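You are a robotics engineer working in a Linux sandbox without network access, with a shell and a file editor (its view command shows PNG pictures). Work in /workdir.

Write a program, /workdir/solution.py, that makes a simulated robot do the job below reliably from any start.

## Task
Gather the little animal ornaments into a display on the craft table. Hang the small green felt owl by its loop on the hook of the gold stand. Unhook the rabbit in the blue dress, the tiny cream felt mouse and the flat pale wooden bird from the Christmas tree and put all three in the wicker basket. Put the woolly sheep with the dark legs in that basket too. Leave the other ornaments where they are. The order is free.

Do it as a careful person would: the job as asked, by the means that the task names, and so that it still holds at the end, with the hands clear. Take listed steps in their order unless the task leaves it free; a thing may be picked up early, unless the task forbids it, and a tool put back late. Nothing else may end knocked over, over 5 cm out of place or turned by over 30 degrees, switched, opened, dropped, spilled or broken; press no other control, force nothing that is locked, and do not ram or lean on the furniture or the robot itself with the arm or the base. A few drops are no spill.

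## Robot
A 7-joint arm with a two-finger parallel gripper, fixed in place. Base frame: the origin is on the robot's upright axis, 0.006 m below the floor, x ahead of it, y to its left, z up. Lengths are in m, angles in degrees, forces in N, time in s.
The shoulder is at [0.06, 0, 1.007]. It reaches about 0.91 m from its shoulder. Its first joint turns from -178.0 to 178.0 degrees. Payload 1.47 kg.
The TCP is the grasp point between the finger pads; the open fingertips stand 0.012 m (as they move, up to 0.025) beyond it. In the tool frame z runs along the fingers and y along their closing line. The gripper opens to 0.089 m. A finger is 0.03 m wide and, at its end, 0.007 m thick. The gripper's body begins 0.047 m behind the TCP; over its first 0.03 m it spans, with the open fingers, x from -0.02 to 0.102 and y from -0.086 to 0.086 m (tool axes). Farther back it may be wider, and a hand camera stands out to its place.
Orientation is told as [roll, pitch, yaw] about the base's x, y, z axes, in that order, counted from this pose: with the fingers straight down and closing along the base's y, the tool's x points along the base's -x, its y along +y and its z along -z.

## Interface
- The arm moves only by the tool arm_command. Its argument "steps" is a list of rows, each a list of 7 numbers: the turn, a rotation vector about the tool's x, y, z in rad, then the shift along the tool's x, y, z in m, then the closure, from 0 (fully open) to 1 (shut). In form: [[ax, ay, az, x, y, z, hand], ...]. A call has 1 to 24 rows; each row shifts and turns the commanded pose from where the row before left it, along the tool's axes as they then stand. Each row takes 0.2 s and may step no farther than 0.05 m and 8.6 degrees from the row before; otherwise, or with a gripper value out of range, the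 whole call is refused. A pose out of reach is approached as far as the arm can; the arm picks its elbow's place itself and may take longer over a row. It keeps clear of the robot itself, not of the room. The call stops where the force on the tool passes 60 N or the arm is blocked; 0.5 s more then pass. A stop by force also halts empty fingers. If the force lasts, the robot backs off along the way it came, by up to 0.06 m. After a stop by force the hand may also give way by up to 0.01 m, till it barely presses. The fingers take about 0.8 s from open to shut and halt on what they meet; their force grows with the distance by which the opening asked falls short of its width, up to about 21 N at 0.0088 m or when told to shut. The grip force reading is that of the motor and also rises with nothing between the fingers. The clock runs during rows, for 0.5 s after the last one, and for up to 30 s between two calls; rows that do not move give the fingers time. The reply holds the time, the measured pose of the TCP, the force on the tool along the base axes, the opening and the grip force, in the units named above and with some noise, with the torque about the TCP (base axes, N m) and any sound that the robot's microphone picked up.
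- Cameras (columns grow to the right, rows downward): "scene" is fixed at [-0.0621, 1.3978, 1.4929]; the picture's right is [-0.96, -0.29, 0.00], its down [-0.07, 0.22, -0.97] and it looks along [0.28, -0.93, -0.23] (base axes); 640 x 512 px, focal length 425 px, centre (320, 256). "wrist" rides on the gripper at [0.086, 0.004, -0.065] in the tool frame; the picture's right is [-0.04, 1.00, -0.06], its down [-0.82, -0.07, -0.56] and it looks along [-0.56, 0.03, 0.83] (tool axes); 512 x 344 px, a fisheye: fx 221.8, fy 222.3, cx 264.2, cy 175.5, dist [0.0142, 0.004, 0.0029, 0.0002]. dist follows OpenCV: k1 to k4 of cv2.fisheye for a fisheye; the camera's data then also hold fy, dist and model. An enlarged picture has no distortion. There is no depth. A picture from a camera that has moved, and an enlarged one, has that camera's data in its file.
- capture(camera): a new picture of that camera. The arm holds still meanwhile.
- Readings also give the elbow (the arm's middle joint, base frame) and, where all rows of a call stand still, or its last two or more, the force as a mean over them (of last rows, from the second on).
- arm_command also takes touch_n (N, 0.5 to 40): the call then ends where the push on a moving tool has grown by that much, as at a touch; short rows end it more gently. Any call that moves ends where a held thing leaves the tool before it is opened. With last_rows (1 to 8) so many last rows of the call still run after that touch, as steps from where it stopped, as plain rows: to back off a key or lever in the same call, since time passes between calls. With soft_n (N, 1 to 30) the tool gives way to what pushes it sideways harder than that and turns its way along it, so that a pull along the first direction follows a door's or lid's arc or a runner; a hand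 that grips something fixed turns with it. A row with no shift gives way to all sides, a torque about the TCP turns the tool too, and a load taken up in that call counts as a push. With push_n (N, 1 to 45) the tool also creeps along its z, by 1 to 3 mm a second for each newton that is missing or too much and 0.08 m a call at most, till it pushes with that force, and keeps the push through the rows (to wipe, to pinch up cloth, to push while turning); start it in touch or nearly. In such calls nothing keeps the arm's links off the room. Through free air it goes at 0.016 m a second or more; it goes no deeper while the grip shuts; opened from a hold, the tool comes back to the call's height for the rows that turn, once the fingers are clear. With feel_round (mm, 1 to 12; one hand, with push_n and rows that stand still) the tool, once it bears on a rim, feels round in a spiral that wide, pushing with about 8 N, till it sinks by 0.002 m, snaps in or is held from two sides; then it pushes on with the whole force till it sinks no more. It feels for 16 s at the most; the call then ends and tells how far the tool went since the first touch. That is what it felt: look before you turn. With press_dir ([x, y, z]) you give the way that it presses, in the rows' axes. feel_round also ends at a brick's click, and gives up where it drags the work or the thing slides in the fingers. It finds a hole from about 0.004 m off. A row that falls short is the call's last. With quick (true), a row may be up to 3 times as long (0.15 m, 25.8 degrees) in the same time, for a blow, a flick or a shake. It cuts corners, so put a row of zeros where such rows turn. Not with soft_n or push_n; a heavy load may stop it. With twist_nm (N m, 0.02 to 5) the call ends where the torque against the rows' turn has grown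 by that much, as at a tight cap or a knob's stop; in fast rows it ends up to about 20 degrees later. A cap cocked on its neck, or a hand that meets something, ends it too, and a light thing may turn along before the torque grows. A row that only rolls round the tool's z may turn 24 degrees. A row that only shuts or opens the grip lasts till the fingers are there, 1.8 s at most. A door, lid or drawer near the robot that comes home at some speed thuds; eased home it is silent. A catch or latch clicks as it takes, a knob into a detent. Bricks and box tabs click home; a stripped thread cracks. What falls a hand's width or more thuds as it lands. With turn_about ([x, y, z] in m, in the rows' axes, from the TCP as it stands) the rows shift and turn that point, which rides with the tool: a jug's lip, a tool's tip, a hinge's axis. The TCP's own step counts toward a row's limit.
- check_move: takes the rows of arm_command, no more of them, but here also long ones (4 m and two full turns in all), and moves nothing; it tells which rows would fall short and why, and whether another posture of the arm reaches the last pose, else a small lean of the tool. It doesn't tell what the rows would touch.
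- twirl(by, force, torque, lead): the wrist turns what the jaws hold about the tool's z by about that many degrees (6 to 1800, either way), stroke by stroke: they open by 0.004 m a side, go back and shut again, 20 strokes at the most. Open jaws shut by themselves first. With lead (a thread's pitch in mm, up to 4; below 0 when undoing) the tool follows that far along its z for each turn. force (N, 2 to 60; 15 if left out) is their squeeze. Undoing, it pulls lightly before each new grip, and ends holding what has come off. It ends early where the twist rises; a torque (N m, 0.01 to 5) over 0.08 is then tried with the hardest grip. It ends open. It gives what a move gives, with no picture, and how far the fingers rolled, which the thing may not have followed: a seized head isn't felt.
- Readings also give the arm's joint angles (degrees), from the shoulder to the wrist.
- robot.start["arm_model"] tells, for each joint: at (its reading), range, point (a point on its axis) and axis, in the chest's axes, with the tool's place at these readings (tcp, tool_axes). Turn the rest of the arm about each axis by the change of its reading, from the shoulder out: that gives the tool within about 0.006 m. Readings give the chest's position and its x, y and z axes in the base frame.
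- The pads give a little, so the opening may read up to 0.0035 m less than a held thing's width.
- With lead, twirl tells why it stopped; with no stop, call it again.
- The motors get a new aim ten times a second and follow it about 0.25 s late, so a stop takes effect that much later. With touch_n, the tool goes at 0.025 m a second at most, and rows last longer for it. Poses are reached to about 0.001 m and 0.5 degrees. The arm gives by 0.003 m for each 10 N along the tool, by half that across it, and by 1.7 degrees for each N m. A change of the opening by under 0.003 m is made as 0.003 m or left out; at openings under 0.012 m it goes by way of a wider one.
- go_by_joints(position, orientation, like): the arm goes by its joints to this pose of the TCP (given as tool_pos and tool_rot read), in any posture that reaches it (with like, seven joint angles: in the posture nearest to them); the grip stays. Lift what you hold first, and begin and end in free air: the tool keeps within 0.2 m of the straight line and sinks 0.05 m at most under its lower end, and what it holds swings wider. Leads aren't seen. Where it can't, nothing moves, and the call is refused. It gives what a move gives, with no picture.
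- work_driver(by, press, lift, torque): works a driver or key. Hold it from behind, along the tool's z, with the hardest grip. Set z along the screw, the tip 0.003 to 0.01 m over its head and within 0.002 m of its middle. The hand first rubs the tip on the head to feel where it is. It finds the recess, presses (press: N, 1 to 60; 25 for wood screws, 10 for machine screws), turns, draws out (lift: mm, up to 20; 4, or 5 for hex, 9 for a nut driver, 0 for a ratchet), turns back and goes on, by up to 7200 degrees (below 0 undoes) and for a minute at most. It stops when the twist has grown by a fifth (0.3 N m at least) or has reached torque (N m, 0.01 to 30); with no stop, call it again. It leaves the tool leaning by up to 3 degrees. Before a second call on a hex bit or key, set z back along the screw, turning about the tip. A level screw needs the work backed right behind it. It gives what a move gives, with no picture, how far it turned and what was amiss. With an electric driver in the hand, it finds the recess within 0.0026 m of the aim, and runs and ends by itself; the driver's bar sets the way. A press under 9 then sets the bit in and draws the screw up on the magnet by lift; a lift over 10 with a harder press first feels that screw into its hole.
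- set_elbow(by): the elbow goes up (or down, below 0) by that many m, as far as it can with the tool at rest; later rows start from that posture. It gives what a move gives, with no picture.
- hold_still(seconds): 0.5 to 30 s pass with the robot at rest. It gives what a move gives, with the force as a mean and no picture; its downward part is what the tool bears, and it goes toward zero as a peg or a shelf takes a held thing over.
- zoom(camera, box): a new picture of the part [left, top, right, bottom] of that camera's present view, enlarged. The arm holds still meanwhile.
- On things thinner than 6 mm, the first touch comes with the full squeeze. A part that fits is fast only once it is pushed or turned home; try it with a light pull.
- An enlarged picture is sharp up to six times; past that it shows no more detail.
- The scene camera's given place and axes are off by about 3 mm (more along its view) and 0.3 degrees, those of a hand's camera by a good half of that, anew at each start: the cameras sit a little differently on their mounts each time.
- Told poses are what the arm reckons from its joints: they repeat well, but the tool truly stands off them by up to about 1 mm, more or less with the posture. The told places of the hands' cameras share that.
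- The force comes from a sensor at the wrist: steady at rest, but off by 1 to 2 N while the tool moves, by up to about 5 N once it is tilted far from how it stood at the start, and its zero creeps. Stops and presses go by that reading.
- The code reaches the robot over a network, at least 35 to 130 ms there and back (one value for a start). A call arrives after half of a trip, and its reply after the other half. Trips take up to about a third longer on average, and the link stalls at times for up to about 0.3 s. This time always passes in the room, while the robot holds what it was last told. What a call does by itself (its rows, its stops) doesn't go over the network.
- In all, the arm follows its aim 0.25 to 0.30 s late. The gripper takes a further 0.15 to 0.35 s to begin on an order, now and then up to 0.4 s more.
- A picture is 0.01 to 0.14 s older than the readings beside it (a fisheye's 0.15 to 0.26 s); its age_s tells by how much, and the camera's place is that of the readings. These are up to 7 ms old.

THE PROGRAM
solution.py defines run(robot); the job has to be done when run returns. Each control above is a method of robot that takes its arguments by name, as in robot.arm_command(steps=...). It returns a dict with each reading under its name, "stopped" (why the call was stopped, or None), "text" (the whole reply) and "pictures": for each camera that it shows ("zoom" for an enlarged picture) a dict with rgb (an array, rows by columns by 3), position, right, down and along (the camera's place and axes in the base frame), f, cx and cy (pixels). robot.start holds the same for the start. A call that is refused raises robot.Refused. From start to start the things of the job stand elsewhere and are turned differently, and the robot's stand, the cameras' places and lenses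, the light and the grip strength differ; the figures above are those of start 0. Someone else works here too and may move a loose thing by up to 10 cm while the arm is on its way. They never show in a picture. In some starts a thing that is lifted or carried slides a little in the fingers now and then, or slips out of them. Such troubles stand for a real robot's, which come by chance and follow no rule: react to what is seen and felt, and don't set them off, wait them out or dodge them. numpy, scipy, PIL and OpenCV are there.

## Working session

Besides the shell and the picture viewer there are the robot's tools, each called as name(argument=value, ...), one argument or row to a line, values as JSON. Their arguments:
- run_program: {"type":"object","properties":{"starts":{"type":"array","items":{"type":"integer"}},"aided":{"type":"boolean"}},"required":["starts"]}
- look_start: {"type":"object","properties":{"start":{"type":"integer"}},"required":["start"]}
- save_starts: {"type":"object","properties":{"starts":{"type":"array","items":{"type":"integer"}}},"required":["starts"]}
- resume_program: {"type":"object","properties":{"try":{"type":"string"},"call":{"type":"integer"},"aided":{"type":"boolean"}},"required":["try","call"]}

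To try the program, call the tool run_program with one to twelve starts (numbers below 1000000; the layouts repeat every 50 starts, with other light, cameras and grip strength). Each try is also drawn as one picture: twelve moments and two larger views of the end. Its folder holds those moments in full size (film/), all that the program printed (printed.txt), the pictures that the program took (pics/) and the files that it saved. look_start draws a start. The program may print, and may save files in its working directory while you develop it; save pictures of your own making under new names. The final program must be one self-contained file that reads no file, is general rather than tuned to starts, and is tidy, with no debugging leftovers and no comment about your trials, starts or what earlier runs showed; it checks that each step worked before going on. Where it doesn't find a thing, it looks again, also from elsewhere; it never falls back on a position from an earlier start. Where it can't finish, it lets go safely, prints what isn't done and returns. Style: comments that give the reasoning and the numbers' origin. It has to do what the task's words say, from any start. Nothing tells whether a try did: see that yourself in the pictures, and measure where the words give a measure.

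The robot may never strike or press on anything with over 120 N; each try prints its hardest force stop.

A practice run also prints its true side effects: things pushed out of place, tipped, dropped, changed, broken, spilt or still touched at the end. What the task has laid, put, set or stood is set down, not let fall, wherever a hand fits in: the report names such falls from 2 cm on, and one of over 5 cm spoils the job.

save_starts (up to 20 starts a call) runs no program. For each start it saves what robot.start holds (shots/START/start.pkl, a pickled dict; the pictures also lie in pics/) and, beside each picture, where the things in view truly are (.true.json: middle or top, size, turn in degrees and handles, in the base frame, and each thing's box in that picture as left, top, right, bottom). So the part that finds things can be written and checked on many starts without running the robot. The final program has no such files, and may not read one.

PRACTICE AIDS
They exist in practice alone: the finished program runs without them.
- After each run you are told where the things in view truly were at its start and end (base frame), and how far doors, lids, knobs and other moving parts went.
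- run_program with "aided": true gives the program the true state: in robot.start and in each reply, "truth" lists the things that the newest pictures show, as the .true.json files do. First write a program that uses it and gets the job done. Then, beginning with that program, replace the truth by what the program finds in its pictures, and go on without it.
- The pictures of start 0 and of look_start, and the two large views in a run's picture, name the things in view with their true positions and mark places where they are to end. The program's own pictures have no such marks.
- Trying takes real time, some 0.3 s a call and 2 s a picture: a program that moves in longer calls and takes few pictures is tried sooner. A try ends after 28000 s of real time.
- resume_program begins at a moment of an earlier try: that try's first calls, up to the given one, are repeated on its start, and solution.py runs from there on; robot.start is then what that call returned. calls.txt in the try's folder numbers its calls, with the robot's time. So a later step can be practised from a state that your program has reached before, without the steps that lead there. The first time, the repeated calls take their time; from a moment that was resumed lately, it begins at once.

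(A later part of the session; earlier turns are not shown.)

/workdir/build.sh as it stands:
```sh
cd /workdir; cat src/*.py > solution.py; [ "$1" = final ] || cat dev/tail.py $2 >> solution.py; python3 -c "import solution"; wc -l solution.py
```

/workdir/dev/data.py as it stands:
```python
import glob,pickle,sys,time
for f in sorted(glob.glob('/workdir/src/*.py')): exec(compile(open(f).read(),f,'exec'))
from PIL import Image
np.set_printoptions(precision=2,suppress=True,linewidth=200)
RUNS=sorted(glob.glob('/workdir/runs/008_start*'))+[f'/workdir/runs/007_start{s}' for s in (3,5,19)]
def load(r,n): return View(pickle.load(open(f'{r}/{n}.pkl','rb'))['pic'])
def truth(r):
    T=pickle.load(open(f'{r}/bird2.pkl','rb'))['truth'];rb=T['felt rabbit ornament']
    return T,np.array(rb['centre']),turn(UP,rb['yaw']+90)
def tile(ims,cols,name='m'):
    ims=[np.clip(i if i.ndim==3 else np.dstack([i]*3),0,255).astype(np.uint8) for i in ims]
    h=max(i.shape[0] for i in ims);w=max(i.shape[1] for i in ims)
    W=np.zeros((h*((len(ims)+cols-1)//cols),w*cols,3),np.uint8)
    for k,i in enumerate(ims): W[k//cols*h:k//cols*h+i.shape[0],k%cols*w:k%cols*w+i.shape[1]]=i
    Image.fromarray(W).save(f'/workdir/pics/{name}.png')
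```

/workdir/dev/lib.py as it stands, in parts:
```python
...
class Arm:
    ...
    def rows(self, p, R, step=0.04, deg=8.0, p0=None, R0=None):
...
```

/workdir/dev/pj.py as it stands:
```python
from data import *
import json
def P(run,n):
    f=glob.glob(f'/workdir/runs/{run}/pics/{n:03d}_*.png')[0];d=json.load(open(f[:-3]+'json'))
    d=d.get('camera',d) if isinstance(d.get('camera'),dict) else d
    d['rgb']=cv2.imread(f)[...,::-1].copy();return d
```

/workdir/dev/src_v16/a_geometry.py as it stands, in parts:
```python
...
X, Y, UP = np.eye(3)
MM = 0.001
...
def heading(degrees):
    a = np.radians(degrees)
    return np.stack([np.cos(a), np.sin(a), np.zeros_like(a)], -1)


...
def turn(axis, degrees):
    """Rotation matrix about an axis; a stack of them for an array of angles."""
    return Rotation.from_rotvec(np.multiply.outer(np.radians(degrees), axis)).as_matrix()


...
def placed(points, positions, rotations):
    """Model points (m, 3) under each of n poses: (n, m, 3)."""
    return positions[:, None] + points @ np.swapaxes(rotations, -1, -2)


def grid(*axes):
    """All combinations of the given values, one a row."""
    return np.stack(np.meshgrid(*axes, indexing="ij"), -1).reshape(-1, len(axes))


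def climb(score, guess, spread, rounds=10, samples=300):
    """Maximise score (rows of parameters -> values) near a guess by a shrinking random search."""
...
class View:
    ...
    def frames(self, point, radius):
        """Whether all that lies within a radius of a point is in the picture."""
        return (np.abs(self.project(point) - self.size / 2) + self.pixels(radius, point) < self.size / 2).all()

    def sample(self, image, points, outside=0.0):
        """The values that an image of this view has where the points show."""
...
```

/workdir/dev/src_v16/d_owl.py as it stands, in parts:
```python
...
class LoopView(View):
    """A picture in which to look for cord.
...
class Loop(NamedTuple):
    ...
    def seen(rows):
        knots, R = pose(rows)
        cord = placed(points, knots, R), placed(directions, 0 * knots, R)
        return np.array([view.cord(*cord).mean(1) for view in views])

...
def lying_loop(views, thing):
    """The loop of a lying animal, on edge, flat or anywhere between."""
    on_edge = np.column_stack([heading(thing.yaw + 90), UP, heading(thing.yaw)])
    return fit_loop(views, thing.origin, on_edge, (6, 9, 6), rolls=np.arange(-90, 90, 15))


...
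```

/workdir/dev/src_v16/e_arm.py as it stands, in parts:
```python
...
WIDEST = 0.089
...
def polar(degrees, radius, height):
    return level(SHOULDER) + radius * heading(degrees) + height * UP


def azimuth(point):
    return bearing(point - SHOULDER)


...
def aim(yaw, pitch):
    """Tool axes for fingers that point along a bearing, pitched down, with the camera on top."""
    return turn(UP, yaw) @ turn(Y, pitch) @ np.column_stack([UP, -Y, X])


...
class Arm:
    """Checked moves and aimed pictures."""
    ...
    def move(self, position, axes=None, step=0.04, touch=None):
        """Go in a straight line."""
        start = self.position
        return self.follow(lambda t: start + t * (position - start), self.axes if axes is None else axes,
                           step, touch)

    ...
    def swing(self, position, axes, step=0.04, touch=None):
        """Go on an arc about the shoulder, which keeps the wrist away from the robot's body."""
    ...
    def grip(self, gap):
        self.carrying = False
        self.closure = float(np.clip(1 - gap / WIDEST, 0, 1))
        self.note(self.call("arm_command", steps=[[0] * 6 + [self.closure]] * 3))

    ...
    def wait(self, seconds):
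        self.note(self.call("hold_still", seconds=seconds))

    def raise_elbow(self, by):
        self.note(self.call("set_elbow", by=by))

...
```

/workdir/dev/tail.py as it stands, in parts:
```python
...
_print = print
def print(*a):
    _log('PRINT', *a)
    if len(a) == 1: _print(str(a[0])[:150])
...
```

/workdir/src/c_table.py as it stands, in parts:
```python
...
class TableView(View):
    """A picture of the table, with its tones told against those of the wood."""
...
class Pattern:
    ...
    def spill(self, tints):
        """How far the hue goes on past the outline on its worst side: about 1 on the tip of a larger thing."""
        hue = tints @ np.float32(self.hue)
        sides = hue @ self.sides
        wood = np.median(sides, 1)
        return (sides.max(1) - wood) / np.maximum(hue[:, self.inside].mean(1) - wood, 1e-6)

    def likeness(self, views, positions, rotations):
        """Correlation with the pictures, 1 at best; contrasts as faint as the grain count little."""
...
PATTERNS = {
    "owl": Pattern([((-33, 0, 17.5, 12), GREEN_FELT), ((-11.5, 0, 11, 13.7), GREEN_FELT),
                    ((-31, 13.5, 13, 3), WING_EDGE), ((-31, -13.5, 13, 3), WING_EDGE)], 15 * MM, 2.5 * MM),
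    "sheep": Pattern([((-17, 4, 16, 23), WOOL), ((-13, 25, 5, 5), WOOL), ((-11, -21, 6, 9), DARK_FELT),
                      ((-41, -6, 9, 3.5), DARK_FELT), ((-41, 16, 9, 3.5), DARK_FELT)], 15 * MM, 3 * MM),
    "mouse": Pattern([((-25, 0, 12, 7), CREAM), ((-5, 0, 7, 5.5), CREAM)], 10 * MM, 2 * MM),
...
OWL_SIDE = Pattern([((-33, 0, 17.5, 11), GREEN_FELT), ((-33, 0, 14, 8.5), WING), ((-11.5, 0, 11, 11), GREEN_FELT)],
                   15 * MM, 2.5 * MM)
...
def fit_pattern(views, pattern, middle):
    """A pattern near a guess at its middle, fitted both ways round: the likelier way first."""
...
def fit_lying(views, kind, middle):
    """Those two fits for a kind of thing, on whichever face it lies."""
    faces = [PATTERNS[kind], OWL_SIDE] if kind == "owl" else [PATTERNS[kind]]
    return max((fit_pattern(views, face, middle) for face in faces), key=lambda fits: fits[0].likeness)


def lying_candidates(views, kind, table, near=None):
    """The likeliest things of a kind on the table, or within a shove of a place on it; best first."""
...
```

```bash
cd /workdir/dev; cat > t_side.py <<'E'
from pj import *
true=np.array([0.369,0.56,0.778]);ims=[]
np.set_printoptions(precision=3)
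for ns in ((641,643),):
    pics=[P('121_start1035',n) for n in ns];V=[TableView(p) for p in pics]
    for vs in (V,V[:1],V[1:]):
        for f in fit_pattern(vs,OWL_SIDE,true): print(len(vs),f)
    f=fit_pattern(V[:1],OWL_SIDE,true)[0]
    for v in V:
        for x in (-55,-48,-40,-33,-26,-20,-15,-11,-5,5,15):
            print(x,v.sample(v.tint,(f.origin+x*MM*heading(f.yaw))[None])[0], v.sample(v.tint,(f.origin+x*MM*heading(f.yaw)+0.017*heading(f.yaw+90))[None])[0],v.sample(v.tint,(f.origin+x*MM*heading(f.yaw)-0.017*heading(f.yaw+90))[None])[0])
        R=turn(UP,np.array([f.yaw]));pts=placed(OWL_SIDE.points,f.origin[None],R);t=v.sample(v.tint,pts);print('spill',OWL_SIDE.spill(t),OWL_SIDE.likeness([v],f.origin[None],R))
E
python3 t_side.py; cat t_false.py | head -40
```

```text
2 Lying(likeness=0.39445173740386963, middle=array([0.374, 0.557, 0.786]), yaw=np.float64(155.50190296998855), origin=array([0.352, 0.567, 0.786]))
2 Lying(likeness=0.10911183059215546, middle=array([0.367, 0.561, 0.781]), yaw=np.float64(341.4070739346858), origin=array([0.391, 0.553, 0.781]))
1 Lying(likeness=0.4781905710697174, middle=array([0.375, 0.556, 0.778]), yaw=np.float64(160.78043409179753), origin=array([0.351, 0.565, 0.778]))
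1 Lying(likeness=0.10287820547819138, middle=array([0.367, 0.56 , 0.778]), yaw=np.float64(336.98383691327007), origin=array([0.39 , 0.551, 0.778]))
1 Lying(likeness=0.3589351177215576, middle=array([0.372, 0.56 , 0.778]), yaw=np.float64(156.26987630282517), origin=array([0.349, 0.57 , 0.778]))
1 Lying(likeness=0.11577723175287247, middle=array([0.366, 0.562, 0.778]), yaw=np.float64(341.52594828095386), origin=array([0.39 , 0.554, 0.778]))
-55 [-0.028  0.011  0.006  0.035] [-0.023  0.009  0.007  0.028] [-0.008 -0.001  0.007 -0.009]
-48 [-0.028 -0.002 -0.002  0.037] [ 0.021 -0.047 -0.099  0.198] [-0.012 -0.003  0.007  0.002]
-40 [-0.031  0.012 -0.007  0.026] [-0.051  0.03  -0.013  0.132] [-0.018  0.01   0.009 -0.   ]
-33 [-0.054  0.028 -0.026  0.026] [-0.039  0.021 -0.01   0.135] [-0.035  0.033 -0.007 -0.001]
-26 [-0.047 -0.031 -0.074  0.19 ] [-0.043  0.014  0.002  0.032] [-0.044  0.034 -0.005  0.03 ]
-20 [-0.001 -0.08  -0.044  0.031] [-0.043  0.018  0.003  0.019] [-0.043  0.021 -0.008  0.013]
-15 [-0.001 -0.102 -0.021  0.027] [-0.059  0.023  0.006  0.03 ] [-0.053  0.016 -0.017  0.011]
-11 [-0.017 -0.088 -0.016  0.021] [-0.076  0.027  0.001  0.018] [-0.063  0.011 -0.022  0.023]
-5 [-0.102 -0.076 -0.021  0.171] [-0.096  0.046 -0.01   0.02 ] [-0.081  0.006 -0.032  0.032]
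5 [-0.02   0.042 -0.017  0.021] [-0.096  0.046  0.002  0.016] [-0.111 -0.021 -0.067  0.207]
15 [-0.057  0.058 -0.013  0.067] [-0.11   0.042  0.02   0.018] [-0.12  -0.039 -0.114  0.207]
spill [0.778] [0.459]
-55 [-0.042  0.022  0.029  0.12 ] [-0.058  0.057  0.047  0.127] [-0.026  0.021  0.049  0.018]
-48 [-0.054  0.034  0.049  0.103] [-0.024  0.001 -0.02   0.186] [-0.035  0.023  0.06   0.004]
-40 [-0.064  0.057  0.04   0.028] [-0.056  0.036  0.027  0.167] [-0.047  0.045  0.056  0.007]
-33 [-0.114  0.035  0.013  0.169] [-0.028 -0.002 -0.024  0.191] [-0.063  0.065  0.045  0.028]
-26 [-0.096 -0.006 -0.042  0.199] [-0.066  0.056  0.051  0.103] [-0.066  0.045  0.024  0.049]
-20 [-0.006  0.006 -0.026  0.186] [-0.064  0.053  0.049  0.095] [-0.074  0.03   0.027  0.059]
-15 [-0.017 -0.021  0.012  0.113] [-0.091  0.072  0.054  0.07 ] [-0.092  0.032  0.021  0.078]
-11 [-0.017 -0.062  0.034  0.048] [-0.106  0.077  0.058  0.052] [-0.099  0.019  0.004  0.098]
-5 [-0.017 -0.052  0.019  0.104] [-0.116  0.091  0.052  0.047] [-0.123  0.025  0.001  0.16 ]
5 [-0.028  0.024  0.028  0.16 ] [-0.126  0.083  0.077  0.048] [-0.047 -0.065 -0.101  0.229]
15 [-0.032  0.055  0.032  0.141] [-0.133  0.069  0.048  0.025] [-0.02  -0.05  -0.101  0.221]
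spill [1.475] [0.205]
from t_sieve import *
ims=[]
for name,pics,table,P in cases(('021_start58','021_start55','025_start117','025_start118','031_start102')):
    if name[-1] not in '23': continue
    V=[TableView(p) for p in pics]
    for f in lying_candidates(V,'owl',table)[:3]:
        g=np.linspace(-.08,.08,160); Q=(grid(g,g,[0])+f.middle).reshape(160,160,3)
        im=V[3].sample(V[3].rgb,Q).copy();cv2.putText(im,f'{name[-5:]} {f.likeness:.2f} h{1000*(f.middle[2]-table):.0f}',(2,12),0,0.42,(255,255,0),1);ims.append(im)
tile(ims,9)
```

```bash
cd /workdir/dev; cat > t_side.py <<'E'
from pj import *
ims=[]
np.set_printoptions(precision=3)
pics=[P('121_start1035',n) for n in (641,643)];V=[TableView(p) for p in pics]
def best(pattern,vs,yaw):
    def score(rows):
        R=turn(UP,rows[:,3]);return pattern.likeness(vs,rows[:,:3]-R@pattern.middle,R)
    return climb(score,[0.354,0.567,0.778,yaw],[.008,.008,.004,8])
for vs in (V,V[:1],V[1:]):
    print(best(OWL_SIDE,vs,-30),best(PATTERNS['owl'],vs,-30))
b,_=best(OWL_SIDE,V,-30);R=turn(UP,b[3:4]);o=b[:3]-R[0]@OWL_SIDE.middle
g=np.linspace(-.06,.06,200);Q=(grid(g-.025,g,[0])@R[0].T+o).reshape(200,200,3)
for v in V:
    t=v.sample(v.tint,Q);ims+=[v.sample(v.rgb,Q)]+[128+600*t[...,k] for k in range(4)]
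    print(OWL_SIDE.spill(v.sample(v.tint,placed(OWL_SIDE.points,o[None],R))))
tile(ims,5)
E
python3 t_side.py
```

```text
(array([  0.353,   0.568,   0.784, -32.36 ]), 0.5094430446624756) (array([  0.353,   0.571,   0.774, -43.199]), 0.43760359287261963)
(array([  0.352,   0.567,   0.787, -34.913]), 0.6224242448806763) (array([  0.355,   0.571,   0.782, -53.868]), 0.45799893140792847)
(array([  0.358,   0.564,   0.796, -32.899]), 0.4825882017612457) (array([  0.353,   0.571,   0.773, -39.158]), 0.4284060001373291)
[0.427]
[0.806]
```

View /workdir/pics/m.png

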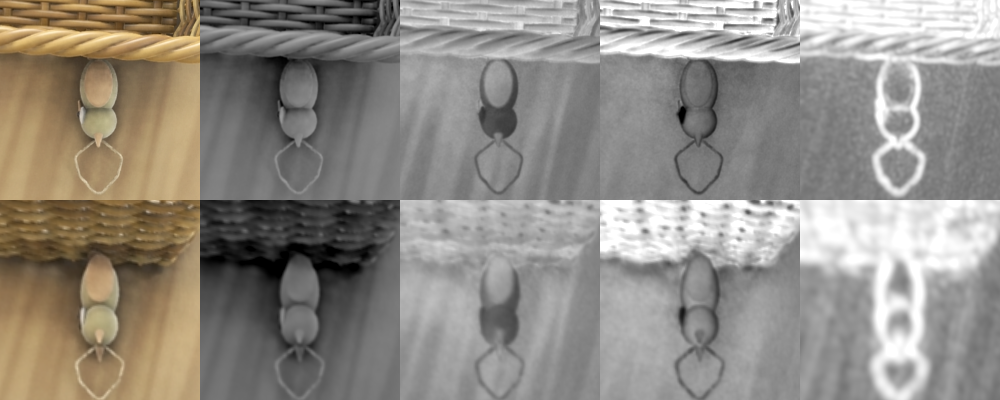

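```bash
cd /workdir/dev; cp src_v16/c_table.py ../src/c_table.py; cat > t_loopev.py <<'E'
from pj import *
import os
np.set_printoptions(precision=3)
def ev(pics,kind,table,near,name,out):
    V=[TableView(p) for p in pics];L=[LoopView(p) for p in pics]
    for c in lying_candidates(V,kind,table,near):
        if c.likeness<0.3 or not all(v.frames(c.middle,0.035) for v in V): continue
        ways=[(f,lying_loop(L,f)) for f in fit_lying(V,kind,c.middle)]
        f,l=max(ways,key=lambda w:w[0].likeness+w[1].seen.mean())
        g=np.linspace(-.06,.06,120);Q=(grid(g,g,[0])@turn(UP,f.yaw).T+f.middle).reshape(120,120,3)
        out.append((name,kind,ways[0][0].likeness,f.likeness,l.seen.mean(),min(w[1].seen.mean() for w in ways),V[0].sample(V[0].rgb,Q)))
        print(*[round(x,2) if isinstance(x,(float,np.floating)) else x for x in out[-1][:6]],f.middle,round(f.yaw),flush=True)
if __name__=='__main__':
    out=[]
    for ns in ((641,643),(669,671)): ev([P('121_start1035',n) for n in ns],'owl',0.76,np.array([0.369,0.56,0.778]),'1035',out)
E
time python3 t_loopev.py; ls ../runs/*/*look_at_animal* | cut -d/ -f3 | cut -c1-3 | uniq -c | tr '\n' ' '; grep -h "FIT Lying" ../runs/120_start541/log.txt | head -20
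```

```text
1035 owl 0.44 0.44 0.45 0.29 [0.354 0.569 0.777] 315
1035 owl 0.44 0.44 0.27 0.22 [0.36  0.569 0.785] 113
     32 019     208 021      16 022      16 023       8 024     112 025     118 031     222 032     104 033      56 034      48 035      44 036      52 037      42 038     160 041      16 042       8 043     184 044      54 045      16 046      26 047       8 048       6 054       4 055       6 056       2 057     216 082     150 083      58 086      20 090      20 091       2 092       2 093      50 094      44 096     124 097      90 098      50 111       2 112      25 115     112 117      70 118       2 119      48 120      24 122    FIT Lying foot/1 likeness=0.82 middle=[0.565 0.603 0.756] yaw=85.07 origin=[0.565 0.603 0.756]
   FIT Lying foot/1 likeness=0.81 middle=[0.566 0.6   0.756] yaw=208.53 origin=[0.566 0.6   0.756]
   FIT Lying basket/4 likeness=0.56 middle=[0.086 0.65  0.85 ] yaw=100.03 origin=[0.086 0.65  0.85 ]
   FIT Lying basket/4 likeness=0.5 middle=[0.08  0.666 0.834] yaw=99.89 origin=[0.08  0.666 0.834]
   FIT Lying foot/4 likeness=0.85 middle=[0.558 0.602 0.771] yaw=302.8 origin=[0.558 0.602 0.771]
   FIT Lying foot/4 likeness=0.78 middle=[0.578 0.612 0.744] yaw=61.55 origin=[0.578 0.612 0.744]
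   FIT Lying basket/1 likeness=0.63 middle=[0.083 0.663 0.839] yaw=462.46 origin=[0.083 0.663 0.839]
   FIT Lying basket/1 likeness=0.63 middle=[0.083 0.663 0.839] yaw=102.81 origin=[0.083 0.663 0.839]
   FIT Lying sheep/4 likeness=0.72 middle=[0.34  0.365 0.772] yaw=325.57 origin=[0.355 0.352 0.772]
   FIT Lying sheep/4 likeness=0.51 middle=[0.398 0.484 0.768] yaw=229.51 origin=[0.383 0.471 0.768]
   FIT Lying sheep/2 likeness=0.75 middle=[0.343 0.365 0.771] yaw=323.73 origin=[0.358 0.351 0.771]
   FIT Lying sheep/2 likeness=0.5 middle=[0.4   0.482 0.77 ] yaw=233.12 origin=[0.386 0.468 0.77 ]
   FIT Lying fit:owl/2 likeness=0.69 middle=[0.348 0.367 0.768] yaw=227.04 origin=[0.331 0.349 0.768]
   FIT Lying fit:sheep/2 likeness=0.75 middle=[0.343 0.365 0.771] yaw=322.8 origin=[0.357 0.351 0.771]
   FIT Lying fit:sheep/1 likeness=0.71 middle=[0.341 0.369 0.771] yaw=325.76 origin=[0.356 0.356 0.771]
   FIT Lying basket/1 likeness=0.56 middle=[0.085 0.66  0.845] yaw=102.72 origin=[0.085 0.66  0.845]
   FIT Lying basket/1 likeness=0.55 middle=[0.086 0.658 0.845] yaw=101.9 origin=[0.086 0.658 0.845]
   FIT Lying basket/1 likeness=0.62 middle=[0.084 0.66  0.845] yaw=462.88 origin=[0.084 0.66  0.845]
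   FIT Lying basket/1 likeness=0.62 middle=[0.086 0.66  0.845] yaw=102.74 origin=[0.086 0.66  0.845]
   FIT Lying basket/1 likeness=0.64 middle=[0.086 0.659 0.845] yaw=283.67 origin=[0.086 0.659 0.845]
real	0m4.392s
user	0m4.389s
sys	0m0.424s
```

```bash
cd /workdir; diff -r src dev/src_v16 && echo same; head -3 runs/121_start1027/calls.txt | cut -c1-400; grep -n "left the tool" runs/121_start10{27,31,35,11,43,47}/calls.txt | cut -c1-300; cat dev/t_lost2.py | head -40
```

```text
same
1 0.1 s capture
2 0.1 s capture
3 1.4 s arm_command
from data import *
N=dict(mouse='felt mouse ornament', rabbit='felt rabbit ornament', bird='wooden bird ornament',owl='felt owl ornament',sheep='felt sheep ornament')
def who(T,m):
    d={k:distance(level(T[n]['centre']),level(m)) for k,n in N.items() if n in T and T[n]['centre'][2]<0.9}
    k=min(d,key=d.get); return k if d[k]<0.04 else '-'
for r in sorted(glob.glob('/workdir/runs/029*')):
    S=[pickle.load(open(f,'rb')) for f in sorted(glob.glob(f'{r}/*survey_table_w.pkl'))[-4:]]
    sv=[TableView(d['pic']) for d in S]
    T=pickle.load(open(sorted(glob.glob(f'{r}/*.pkl'))[-1],'rb'))['truth']; table=T['felt sheep ornament']['centre'][2]-0.014
    for kind in ('mouse','bird','rabbit'):
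        fs=sorted(glob.glob(f'{r}/*_{kind}_w.pkl'))
        out=[(who(T,f.middle),round(f.likeness,2)) for f in lying_candidates(sv,kind,table)[:3]]
        if fs:
            views=[TableView(pickle.load(open(f,'rb'))['pic']) for f in fs]
            c=lying_candidates(views,kind,table,np.array(T[N[kind]]['centre']))
            out+=['|']+[(who(T,f.middle),round(f.likeness,2)) for f in c]+[{k:round(fit_lying(views,k,c[0].middle,0.004)[0].likeness,2) for k in N}]
        print(r[-3:],kind,*out)
print('rivals')
for r in sorted(glob.glob('/workdir/runs/025*'))[:8]:
    fs=sorted(glob.glob(f'{r}/*look_at_animal_w.pkl'))
    for pair in (fs[:2],fs[2:4]):
        if len(pair)<2: continue
        D=[pickle.load(open(f,'rb')) for f in pair]; views=[TableView(d['pic']) for d in D]; T=D[1]['truth']
        k='sheep' if pair==fs[:2] else 'owl'
        c=np.array(T[N[k]]['centre']); table=c[2]-0.015
        print(r[-3:],k,{kind:(who(T,(f:=lying_candidates(views,kind,table,c)[0]).middle),round(f.likeness,2)) for kind in N})
```

```bash
cd /workdir; grep -l "owl: it slipped" runs/*/printed.txt | while read f; do d=$(dirname $f); echo $(basename $d) $(grep -c "owl: it slipped" $f) $(grep -c "owl was not seen" $f) $(grep -h -E "Not done|All five" $f); done
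```

```text
019_start60 1 2 Not done: the owl.
025_start100 1 0 All five animals are in their places.
025_start101 1 0 All five animals are in their places.
031_start102 1 4 Not done: the owl.
031_start112 1 0 All five animals are in their places.
033_start152 1 4
035_start116 1 0 All five animals are in their places.
041_start373 1 4 Not done: the owl.
045_start414 1 0 All five animals are in their places.
056_start453 1 0
082_start455 1 4
083_start453 1 4
083_start465 1 3
086_start468 1 0 All five animals are in their places.
096_start509 1 1
097_start514 1 2
098_start511 2 0
113_start36 1 0 All five animals are in their places.
114_start41 2 0 All five animals are in their places.
117_start97 2 5 Not done: the owl.
118_start535 1 1 Not done: the owl.
121_start1011 1 0 All five animals are in their places.
121_start1027 1 6 Not done: the owl.
121_start1035 2 5 Not done: the owl.
121_start1043 1 0 All five animals are in their places.
122_start1027 1 0 All five animals are in their places.
122_start1035 1 0 All five animals are in their places.
```

```bash
cd /workdir; cat > dev/t_slips.py <<'E'
import glob,re,numpy as np
for f in sorted(glob.glob('/workdir/runs/*/log.txt')):
    L=open(f).read().split('\n')
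    for i,l in enumerate(L):
        m=re.match(r'PRINT The (owl|sheep): it slipped',l)
        if not m: continue
        calls=[x for x in L[:i] if re.match(r'\d+ ',x)]
        k=max(j for j,x in enumerate(calls) if ' take:' in x)
        def pos(x): return np.array(re.search(r'\[([^\]]*)\]',x).group(1).split(),float)
        p0=pos(calls[k]);p=pos(calls[-1])
        ev=[x for x in calls[k:] if 'left the tool' in x]
        nxt=[x for x in L[i:] if f'fit:{m.group(1)}/2' in x and float(re.search(r'likeness=([\d.-]+)',x).group(1))>0.53]
        q=np.array(re.search(r'middle=\[([^\]]*)\]',nxt[0]).group(1).split(),float) if nxt else None
        print(f.split('/')[3],m.group(1),calls[-1].split()[1],len(calls)-k,'dt',int(calls[-1].split()[2][1:])-int(calls[k].split()[2][1:]),'gap',calls[k].split(']')[-1].split()[:2],'rise %.2f'%(p[2]-p0[2]),'away %.2f'%np.linalg.norm((p-p0)[:2]),'ev',len(ev),'->',None if q is None else '%.2f'%np.linalg.norm((q-p)[:2]))
E
python3 dev/t_slips.py
```

```text
019_start60 owl look_at_stand:982 7 dt 12 gap ['0.0157'] rise 0.38 away 0.03 ev 1 -> None
025_start100 owl hang_owl:1223 4 dt 6 gap ['0.0167', '21.2'] rise 0.12 away 0.00 ev 1 -> 0.11
025_start101 owl hang_owl:1237 11 dt 21 gap ['0.0156', '21.9'] rise 0.24 away 0.19 ev 1 -> 0.07
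031_start102 owl hang_owl:1262 4 dt 5 gap ['0.0165', '27.8'] rise 0.12 away 0.01 ev 1 -> None
031_start105 sheep pick_up:1083 4 dt 5 gap ['0.0304', '24.4'] rise 0.11 away 0.00 ev 1 -> 0.02
031_start112 owl hang_owl:1262 4 dt 5 gap ['0.0168', '24.9'] rise 0.12 away 0.01 ev 1 -> 0.06
031_start116 sheep lay_in_basket:1093 4 dt 5 gap ['0.027', '24.3'] rise 0.13 away 0.09 ev 1 -> None
033_start152 owl pick_up:1144 3 dt 4 gap ['0.0151', '25.5'] rise 0.11 away 0.05 ev 0 -> 0.12
033_start157 sheep lay_in_basket:1158 6 dt 10 gap ['0.0285', '28.4'] rise 0.06 away 0.22 ev 1 -> None
035_start116 owl hang_owl:1331 4 dt 5 gap ['0.0148', '27.1'] rise 0.12 away 0.01 ev 1 -> 0.05
036_start215 sheep lay_in_basket:1173 5 dt 6 gap ['0.0309', '23.4'] rise 0.12 away 0.05 ev 1 -> 0.07
037_start277 sheep pick_up:1273 3 dt 3 gap ['0.0313', '22.0'] rise 0.09 away 0.00 ev 1 -> 0.01
037_start277 sheep lay_in_basket:1283 4 dt 5 gap ['0.0303', '22.8'] rise 0.12 away 0.13 ev 1 -> 0.09
038_start324 sheep pick_up:1273 3 dt 3 gap ['0.0299', '23.3'] rise 0.04 away 0.00 ev 1 -> 0.01
041_start372 sheep lay_in_basket:1293 5 dt 7 gap ['0.0304', '21.9'] rise 0.12 away 0.09 ev 1 -> 0.04
041_start373 owl pick_up:1283 3 dt 4 gap ['0.016', '28.3'] rise 0.10 away 0.04 ev 1 -> 0.48
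041_start377 sheep lay_in_basket:1293 4 dt 4 gap ['0.0304', '22.1'] rise 0.12 away 0.10 ev 1 -> 0.07
044_start173 sheep pick_up:1315 4 dt 5 gap ['0.03', '19.1'] rise 0.12 away 0.05 ev 1 -> 0.04
045_start414 sheep lay_in_basket:1333 4 dt 5 gap ['0.0288', '24.5'] rise 0.12 away 0.09 ev 1 -> 0.01
045_start414 owl approach:1036 6 dt 9 gap ['0.0159', '27.7'] rise 0.18 away 0.06 ev 1 -> 0.13
056_start453 owl approach:1037 4 dt 6 gap ['0.0164', '27.5'] rise 0.13 away 0.05 ev 1 -> 0.09
082_start455 owl approach:1038 4 dt 6 gap ['0.0152', '25.8'] rise 0.13 away 0.03 ev 1 -> 0.15
083_start453 owl approach:1054 6 dt 9 gap ['0.0164', '27.7'] rise 0.18 away 0.02 ev 1 -> 0.12
083_start465 owl pick_up:1400 3 dt 2 gap ['0.0145', '27.8'] rise 0.09 away 0.00 ev 1 -> 0.12
086_start465 sheep lay_in_basket:1416 5 dt 8 gap ['0.0269', '25.5'] rise 0.14 away 0.25 ev 1 -> 0.25
086_start468 owl pick_up:1406 3 dt 3 gap ['0.0168', '28.4'] rise 0.10 away 0.00 ev 1 -> 0.06
092_start465 sheep lay_in_basket:1429 6 dt 10 gap ['0.0331', '23.5'] rise 0.15 away 0.26 ev 1 -> None
094_start502 sheep lay_in_basket:1429 5 dt 9 gap ['0.03', '16.3'] rise 0.15 away 0.29 ev 1 -> None
096_start509 owl pick_up:1430 2 dt 2 gap ['0.0148', '28.1'] rise 0.04 away 0.00 ev 1 -> 0.12
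097_start514 owl approach:1081 4 dt 5 gap ['0.0167', '28.4'] rise 0.13 away 0.02 ev 1 -> 0.10
098_start511 owl pick_up:1435 3 dt 4 gap ['0.0165', '27.8'] rise 0.11 away 0.00 ev 1 -> 0.12
098_start511 owl approach:1073 4 dt 5 gap ['0.0168', '27.5'] rise 0.12 away 0.05 ev 1 -> 0.13
111_start553 sheep pick_up:1444 3 dt 3 gap ['0.0268', '25.0'] rise 0.10 away 0.00 ev 1 -> 0.04
117_start47 sheep lay_in_basket:1468 6 dt 14 gap ['0.0309', '16.9'] rise 0.04 away 0.36 ev 1 -> None
117_start97 owl approach:1088 4 dt 6 gap ['0.0175', '21.9'] rise 0.13 away 0.04 ev 1 -> 0.10
117_start97 owl pick_up:1453 3 dt 2 gap ['0.0175', '22.0'] rise 0.05 away 0.00 ev 1 -> None
118_start535 sheep lay_in_basket:1468 4 dt 5 gap ['0.028', '24.6'] rise 0.11 away 0.00 ev 1 -> 0.03
118_start535 owl approach:1093 5 dt 7 gap ['0.0153', '27.8'] rise 0.13 away 0.04 ev 1 -> 0.31
122_start1027 owl approach:1095 4 dt 5 gap ['0.0159', '27.7'] rise 0.12 away 0.00 ev 1 -> 0.20
122_start1035 owl approach:1095 5 dt 7 gap ['0.0172', '25.8'] rise 0.13 away 0.02 ev 1 -> 0.11
```

```bash
cd /workdir; grep -n -B12 -A3 "PRINT The owl: it slipped" runs/122_start1027/log.txt | grep -v FIT | cut -c1-260; cat dev/x16.py; grep -l "grip(" dev/x*.py dev/ex*.py
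```

```text
240-228 pick_up:1443 t424 [0.394 0.459 0.913] [ 43  11  11 119  -1  32  48] [-0.1 -0.1  0.1] 0.058 0.1
241-229 pick_up:1443 t426 [0.391 0.496 0.908] [ 53  27   4  90  -2  63 102] [-0.3  0.5  0.7] 0.058 0.1
243-231 pick_up:1449 t430 [0.391 0.495 0.838] [ 55  32   2  95  -1  53 101] [-0.1  0.   0.4] 0.058 0.1
244-232 pick_up:1451 t433 [0.392 0.495 0.79 ] [ 55  36   2  96  -1  47 102] [-0.2  0.2  1.1] 0.058 0.3 stopped in row 12: TOUCH; the commanded pose now lies on the row's line, as far along as the tool got
245-233 pick_up:1457 t434 [0.392 0.495 0.795] [ 55  36   2  96  -1  48 101] [-0.2  0.   0.3] 0.058 0.0
246-234 take:829 t436 [0.392 0.495 0.795] [ 55  36   2  96  -1  48 102] [-0.1  0.5  0.5] 0.0159 27.1
247-235 take:830 t437 [0.392 0.495 0.795] [ 55  36   2  96  -1  48 102] [-0.1  0.4  0.4] 0.0159 27.7
248-236 pick_up:1460 t438 [0.39  0.495 0.838] [ 55  32   2  95  -1  53 101] [ 0.1 -0.5  0.1] 0.0159 27.4
249-237 pick_up:1460 t440 [0.391 0.496 0.908] [ 55  27   2  90  -1  63 102] [-0.3  0.   0.3] 0.0159 27.8
250-238 approach:1095 t442 [0.392 0.497 0.918] [48 27 10 89 -5 64 53] [-0.3  0.   0.1] 0.0 21.6 heard: thud stopped in row 7: the held thing left the tool; the commanded pose is now the measured one
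251:PRINT The owl: it slipped from the fingers.
252-239 to_table:1256 t445 [0.219 0.389 1.219] [ 47  -4  19  79   1 105  -1] [-0.4  0.   0.4] 0.0 22.0
253-240 untwist:865 t447 [0.218 0.389 1.22 ] [ 60  -4   7  78   0 105   0] [-0.6 -0.2  0.6] 0.0 21.9
254-241 set_down:1514 t449 [0.218 0.389 1.22 ] [ 60 -30   5 115   4  66  -4] [-0.3  0.3 -0.1] 0.0 22.5

def _run(robot):
    job = Job(robot); job.table_end = azimuth(np.array([0.56, 0.61, 0])) - 8
    job.survey_table()
    try: job.hang_owl()
    except Trouble as t: _print(t)
    job.recover()
dev/x10.py
dev/x12.py
dev/x3.py
dev/x9.py
dev/xo.py
dev/ex2.py
```

```bash
cd /workdir; cat > dev/x17.py <<'E'

def _run(robot):
    arm = Arm(robot); arm.closure = 1 - 0.058 / WIDEST
    for g in (0.030, 0.026, 0.023, 0.020, 0.017, 0.014, 0.0, 0.014, 0.017, 0.020):
        arm.grip(g); out = [(arm.gap, robot.last['grip_force'])]
        for s in (1, 5, 20):
            arm.wait(s); out.append((arm.gap, robot.last['grip_force']))
        _print(g, out)
E
sh build.sh dev dev/x17.py
```

```text
1768 solution.py
```

resume_program(
  try="122_start1027",
  call=233,
)

```text
start 1027: the program ran to its end; ended at 727 s after 42 calls; force stops 0; side effects: owl is still touched; picture: runs/123_start1027/film.png
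truly, at the start (base frame, m): felt owl ornament middle [0.401, 0.483, 0.782], turned 50.0 degrees; display stand hook top [0.529, 0.654, 1.071], turned -131.0 degrees; wooden bird ornament middle [0.581, -0.043, 1.399], turned -41.0 degrees; wicker basket middle [0.076, 0.669, 0.817], turned 124.0 degrees; felt rabbit ornament middle [0.644, -0.1, 1.598], turned -41.0 degrees; felt mouse ornament middle [0.615, -0.024, 1.526], turned -41.0 degrees; felt sheep ornament middle [0.345, 0.373, 0.781], turned 52.0 degrees; large lace bow middle [0.498, -0.152, 1.135], turned -41.0 degrees; large ribbon bow middle [0.527, -0.229, 1.247], turned -41.0 degrees; pink paper honeycomb drop middle [0.564, -0.219, 1.072], turned -41.0 degrees; knitted skate ornament middle [0.595, -0.273, 1.334], turned -41.0 degrees; teal paper honeycomb ball middle [0.727, 0.188, 1.311], turned -41.0 degrees
truly, at the end (base frame, m): felt owl ornament middle [0.402, 0.484, 0.782], turned 48.0 degrees; display stand hook top [0.529, 0.654, 1.071], turned -131.0 degrees; wicker basket middle [0.077, 0.671, 0.817], turned 124.0 degrees; felt rabbit ornament middle [0.077, 0.691, 0.808], turned 179.0 degrees; felt sheep ornament middle [0.084, 0.688, 0.788], turned -46.0 degrees; ornament display stand middle [0.557, 0.629, 0.923], turned -131.0 degrees; green fold-out ornament cover middle [0.268, 0.808, 0.771], turned to -0.0 degrees (shut 0.0, open 355.0); right table drawer middle [0.157, 0.719, 0.662], slid to 0.0 (shut 0.0, open 0.32); mint paper honeycomb ball middle [0.512, 0.897, 0.829], turned 153.0 degrees; brown paper honeycomb drop middle [0.6, 0.87, 0.803], turned -86.0 degrees; shallow card tray middle [0.589, 0.882, 0.791], turned -25.0 degrees
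truly, parts that move: green fold-out ornament cover turns from 0 (shut) to 355 (open) degrees: -0 at the start, -0 to -0 on the way, -0 at the end; right table drawer slides from 0 (shut) to 320 (open) mm: 0 at the start, 0 to 0 on the way, 0 at the end
0.03 [(0.03, 0.5), (0.03, 0.7), (0.03, 0.2), (0.03, 0.3)]
0.026 [(0.0264, 2.4), (0.0264, 2.4), (0.0264, 1.9), (0.0264, 2.1)]
0.023 [(0.0244, 3.4), (0.0244, 3.1), (0.0244, 3.7), (0.0244, 2.9)]
0.02 [(0.022, 6.3), (0.022, 5.6), (0.022, 5.6), (0.022, 6.2)]
0.017 [(0.02, 8.9), (0.0204, 8.6), (0.0204, 8.9), (0.0204, 8.4)]
0.014 [(0.0188, 12.0), (0.0188, 11.9), (0.0188, 12.5), (0.0188, 11.6)]
0.0 [(0.0164, 25.4), (0.0164, 25.2), (0.0164, 25.2), (0.0164, 24.9)]
0.014 [(0.0184, 13.4), (0.0188, 13.2), (0.0188, 12.8), (0.0188, 13.4)]
0.017 [(0.0212, 7.2), (0.0208, 8.2), (0.0208, 7.6), (0.0208, 7.9)]
0.02 [(0.0208, 8.5), (0.0208, 8.7), (0.0208, 8.4), (0.0208, 8.5)]
```

```bash
cd /workdir; cat > dev/x17.py <<'E'

def _run(robot):
    arm = Arm(robot); arm.closure = 1 - 0.058 / WIDEST
    def show(t): _print(t, arm.position, arm.gap, robot.last['grip_force'], robot.last['t'], [l for l in robot.last['text'].split('\n') if 'heard' in l or 'stopped' in l])
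    arm.grip(0.018); arm.wait(0.5); show('take')
    arm.move(arm.position + 0.045 * UP, step=0.012); show('up')
    arm.move(arm.position + 0.07 * UP, step=0.012); show('up')
    out = azimuth(arm.position)
    arm.swing(arm.position, aim(out, 80)); show('turn')
    if robot.last['grip_force'] > 3:
        arm.raise_elbow(0.1); show('elbow')
    if robot.last['grip_force'] > 3:
        arm.swing(polar(out, 0.58, arm.position[2] + 0.1), aim(out, 30)); show('level')
        arm.wait(20); show('wait')
    arm.wait(2)
E
sh build.sh dev dev/x17.py; for r in 122_start1035 117_start97 118_start535 098_start511 097_start514 096_start509 086_start468; do echo $r $(grep -m1 -B14 "PRINT The owl: it slipped" runs/$r/log.txt | grep -m1 " take:" | cut -d' ' -f1); done
```

```text
1775 solution.py
122_start1035 234
117_start97 259
118_start535 277
098_start511 36
097_start514 36
096_start509 36
086_start468 233
```

resume_program(
  try="122_start1027",
  call=233,
)

```text
start 1027: the program ran to its end; ended at 471 s after 12 calls; force stops 0; side effects: owl is still touched; picture: runs/124_start1027/film.png
truly, at the start (base frame, m): felt owl ornament middle [0.401, 0.483, 0.782], turned 50.0 degrees; display stand hook top [0.529, 0.654, 1.071], turned -131.0 degrees; wooden bird ornament middle [0.581, -0.043, 1.399], turned -41.0 degrees; wicker basket middle [0.076, 0.669, 0.817], turned 124.0 degrees; felt rabbit ornament middle [0.644, -0.1, 1.598], turned -41.0 degrees; felt mouse ornament middle [0.615, -0.024, 1.526], turned -41.0 degrees; felt sheep ornament middle [0.345, 0.373, 0.781], turned 52.0 degrees; large lace bow middle [0.498, -0.152, 1.135], turned -41.0 degrees; large ribbon bow middle [0.527, -0.229, 1.247], turned -41.0 degrees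; pink paper honeycomb drop middle [0.564, -0.219, 1.072], turned -41.0 degrees; knitted skate ornament middle [0.595, -0.273, 1.334], turned -41.0 degrees; teal paper honeycomb ball middle [0.727, 0.188, 1.311], turned -41.0 degrees
truly, at the end (base frame, m): felt owl ornament middle [0.393, 0.499, 1.017], turned 176.0 degrees; display stand hook top [0.529, 0.654, 1.071], turned -131.0 degrees; wicker basket middle [0.077, 0.671, 0.817], turned 124.0 degrees; felt rabbit ornament middle [0.077, 0.691, 0.808], turned 179.0 degrees; felt mouse ornament middle [0.124, 0.65, 0.789], turned 105.0 degrees; felt sheep ornament middle [0.084, 0.688, 0.788], turned -46.0 degrees; ornament display stand middle [0.557, 0.629, 0.923], turned -131.0 degrees; small green fold-out paper ornament middle [0.267, 0.784, 0.769], turned -131.0 degrees; green fold-out ornament cover middle [0.268, 0.808, 0.771], turned to -0.0 degrees (shut 0.0, open 355.0); bauble middle [0.719, 0.402, 0.792], turned -41.0 degrees; mint paper honeycomb ball middle [0.512, 0.897, 0.829], turned 153.0 degrees
truly, parts that move: green fold-out ornament cover turns from 0 (shut) to 355 (open) degrees: -0 at the start, -0 to -0 on the way, -0 at the end; right table drawer slides from 0 (shut) to 320 (open) mm: 0 at the start, 0 to 0 on the way, 0 at the end
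take [0.392 0.495 0.795] 0.0212 7.4 437.4 []
up [0.392 0.496 0.84 ] 0.0212 6.9 438.8 []
up [0.392 0.495 0.911] 0.0212 6.9 440.6 []
turn [0.391 0.495 0.91 ] 0.0212 7.5 444.7 []
elbow [0.392 0.495 0.911] 0.0212 6.6 445.6 []
level [0.383 0.482 1.011] 0.0212 7.3 447.7 []
wait [0.384 0.482 1.011] 0.0212 7.1 468.3 []
```

resume_program(
  try="122_start1035",
  call=233,
)

```text
start 1035: the program ran to its end; ended at 444 s after 11 calls; force stops 0; side effects: none; picture: runs/125_start1035/film.png
truly, at the start (base frame, m): felt owl ornament middle [0.427, 0.463, 0.776], turned 47.0 degrees; display stand hook top [0.535, 0.642, 1.065], turned -127.0 degrees; wicker basket middle [0.225, 0.583, 0.81], turned 55.0 degrees; felt rabbit ornament middle [0.626, -0.137, 1.593], turned -45.0 degrees; felt mouse ornament middle [0.603, -0.058, 1.521], turned -45.0 degrees; felt sheep ornament middle [0.357, 0.353, 0.776], turned 54.0 degrees; large lace bow middle [0.477, -0.178, 1.13], turned -45.0 degrees; large ribbon bow middle [0.5, -0.257, 1.242], turned -45.0 degrees; pink paper honeycomb drop middle [0.537, -0.249, 1.067], turned -45.0 degrees; knitted skate ornament middle [0.564, -0.305, 1.328], turned -45.0 degrees; teal paper honeycomb ball middle [0.73, 0.145, 1.306], turned -45.0 degrees
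truly, at the end (base frame, m): felt owl ornament middle [0.42, 0.325, 0.776], turned 17.0 degrees; display stand hook top [0.535, 0.642, 1.065], turned -127.0 degrees; wooden bird ornament middle [0.199, 0.499, 0.779], turned 51.0 degrees; wicker basket middle [0.226, 0.583, 0.81], turned 55.0 degrees; felt rabbit ornament middle [0.241, 0.595, 0.8], turned 33.0 degrees; felt mouse ornament middle [0.266, 0.581, 0.784], turned 20.0 degrees; felt sheep ornament middle [0.201, 0.614, 0.783], turned -132.0 degrees; ornament display stand middle [0.565, 0.619, 0.918], turned -127.0 degrees; bauble middle [0.738, 0.358, 0.787], turned -45.0 degrees; bauble middle [0.741, 0.307, 1.047], turned -45.0 degrees; small green fold-out paper ornament middle [0.325, 0.817, 0.764], turned -124.0 degrees; small cream paper honeycomb ball middle [0.735, 0.728, 0.804], turned 120.0 degrees; green fold-out ornament cover middle [0.322, 0.84, 0.765], turned to -0.0 degrees (shut 0.0, open 355.0); bauble middle [0.541, 0.19, 0.647], turned -45.0 degrees; brown paper honeycomb drop middle [0.671, 0.833, 0.798], turned -114.0 degrees
truly, parts that move: right table drawer slides from 0 (shut) to 320 (open) mm: 0 at the start, 0 to 0 on the way, 0 at the end; green fold-out ornament cover turns from 0 (shut) to 355 (open) degrees: -0 at the start, -0 to -0 on the way, -0 at the end
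take [0.413 0.475 0.79 ] 0.0211 9.6 431.8 []
up [0.413 0.476 0.834] 0.0211 9.4 433.2 []
up [0.412 0.475 0.904] 0.0211 9.1 435.0 []
turn [0.413 0.476 0.904] 0.0181 0.1 441.3 []
```

resume_program(
  try="117_start97",
  call=258,
)

```text
start 97: the program ran to its end; ended at 474 s after 10 calls; force stops 0; side effects: none; picture: runs/126_start97/film.png
truly, at the start (base frame, m): felt owl ornament middle [0.409, -0.061, 0.772], turned -3.0 degrees; display stand hook top [0.606, -0.03, 1.061], turned 178.0 degrees; wooden bird ornament middle [0.091, -0.516, 1.39], turned -95.0 degrees; wicker basket middle [0.338, 0.292, 0.806], turned 93.0 degrees; felt rabbit ornament middle [0.082, -0.601, 1.589], turned -95.0 degrees; felt mouse ornament middle [0.127, -0.532, 1.517], turned -94.0 degrees; felt sheep ornament middle [0.289, -0.08, 0.771], turned -1.0 degrees
truly, at the end (base frame, m): felt owl ornament middle [0.335, -0.023, 0.772], turned 58.0 degrees; display stand hook top [0.606, -0.03, 1.061], turned 178.0 degrees; wooden bird ornament middle [0.296, 0.352, 0.775], turned -29.0 degrees; wicker basket middle [0.338, 0.293, 0.806], turned 93.0 degrees; felt rabbit ornament middle [0.337, 0.275, 0.796], turned 29.0 degrees; felt mouse ornament middle [0.312, 0.274, 0.779], turned -117.0 degrees; felt sheep ornament middle [0.373, 0.289, 0.779], turned 79.0 degrees; ornament display stand middle [0.605, -0.068, 0.914], turned 178.0 degrees; bauble middle [0.532, -0.366, 0.782], turned -95.0 degrees; small green fold-out paper ornament middle [0.607, 0.239, 0.759], turned 171.0 degrees; bauble middle [0.495, -0.401, 1.042], turned -95.0 degrees; green fold-out ornament cover middle [0.627, 0.251, 0.761], turned to -0.0 degrees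 (shut 0.0, open 355.0); small cream paper honeycomb ball middle [0.837, -0.087, 0.8], turned 87.0 degrees; bauble middle [0.276, -0.325, 0.642], turned -95.0 degrees; brown paper honeycomb drop middle [0.842, 0.036, 0.793], turned -148.0 degrees; mint paper honeycomb ball middle [0.824, 0.126, 0.819], turned 91.0 degrees
truly, parts that move: green fold-out ornament cover turns from 0 (shut) to 355 (open) degrees: -0 at the start, -0 to -0 on the way, -0 at the end
take [ 0.412 -0.042  0.786] 0.0211 8.1 462.6 []
up [ 0.412 -0.042  0.831] 0.0211 8.5 464.0 []
up [ 0.412 -0.042  0.901] 0.0211 7.5 465.8 []
turn [ 0.412 -0.042  0.901] 0.018 0.1 471.6 []
```

resume_program(
  try="118_start535",
  call=276,
)

```text
start 535: the program ran to its end; ended at 475 s after 11 calls; force stops 0; side effects: none; picture: runs/127_start535/film.png
truly, at the start (base frame, m): felt owl ornament middle [0.428, 0.463, 0.776], turned 46.0 degrees; display stand hook top [0.535, 0.642, 1.065], turned -127.0 degrees; wooden bird ornament middle [0.567, -0.075, 1.394], turned -45.0 degrees; wicker basket middle [0.225, 0.583, 0.81], turned 55.0 degrees; felt rabbit ornament middle [0.626, -0.137, 1.593], turned -45.0 degrees; felt mouse ornament middle [0.603, -0.058, 1.521], turned -45.0 degrees; felt sheep ornament middle [0.363, 0.357, 0.776], turned 47.0 degrees; large lace bow middle [0.477, -0.178, 1.13], turned -45.0 degrees; large ribbon bow middle [0.5, -0.257, 1.242], turned -45.0 degrees; pink paper honeycomb drop middle [0.537, -0.249, 1.067], turned -45.0 degrees; knitted skate ornament middle [0.564, -0.305, 1.328], turned -45.0 degrees; teal paper honeycomb ball middle [0.73, 0.145, 1.306], turned -45.0 degrees
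truly, at the end (base frame, m): felt owl ornament middle [0.353, 0.436, 0.776], turned -38.0 degrees; display stand hook top [0.535, 0.642, 1.065], turned -127.0 degrees; wooden bird ornament middle [0.192, 0.493, 0.779], turned 32.0 degrees; wicker basket middle [0.228, 0.587, 0.81], turned 54.0 degrees; felt rabbit ornament middle [0.208, 0.564, 0.794], turned -151.0 degrees; felt mouse ornament middle [0.257, 0.575, 0.784], turned 35.0 degrees; felt sheep ornament middle [0.198, 0.604, 0.783], turned -135.0 degrees; ornament display stand middle [0.565, 0.619, 0.918], turned -127.0 degrees; bauble middle [0.738, 0.358, 0.787], turned -45.0 degrees; bauble middle [0.741, 0.307, 1.047], turned -45.0 degrees; small green fold-out paper ornament middle [0.325, 0.817, 0.764], turned -124.0 degrees; small cream paper honeycomb ball middle [0.735, 0.728, 0.804], turned 120.0 degrees; green fold-out ornament cover middle [0.322, 0.84, 0.765], turned to -0.0 degrees (shut 0.0, open 355.0); right table drawer middle [0.201, 0.716, 0.657], slid to 0.0 (shut 0.0, open 0.32); bauble middle [0.541, 0.19, 0.647], turned -45.0 degrees; brown paper honeycomb drop middle [0.671, 0.833, 0.798], turned -114.0 degrees
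truly, parts that move: right table drawer slides from 0 (shut) to 320 (open) mm: 0 at the start, 0 to 0 on the way, 0 at the end; green fold-out ornament cover turns from 0 (shut) to 355 (open) degrees: -0 at the start, -0 to -0 on the way, -0 at the end
take [0.413 0.475 0.789] 0.02 6.8 462.1 []
up [0.413 0.474 0.835] 0.02 7.1 463.5 []
up [0.412 0.475 0.905] 0.02 6.8 465.4 []
turn [0.413 0.475 0.905] 0.0168 0.1 472.0 []
```

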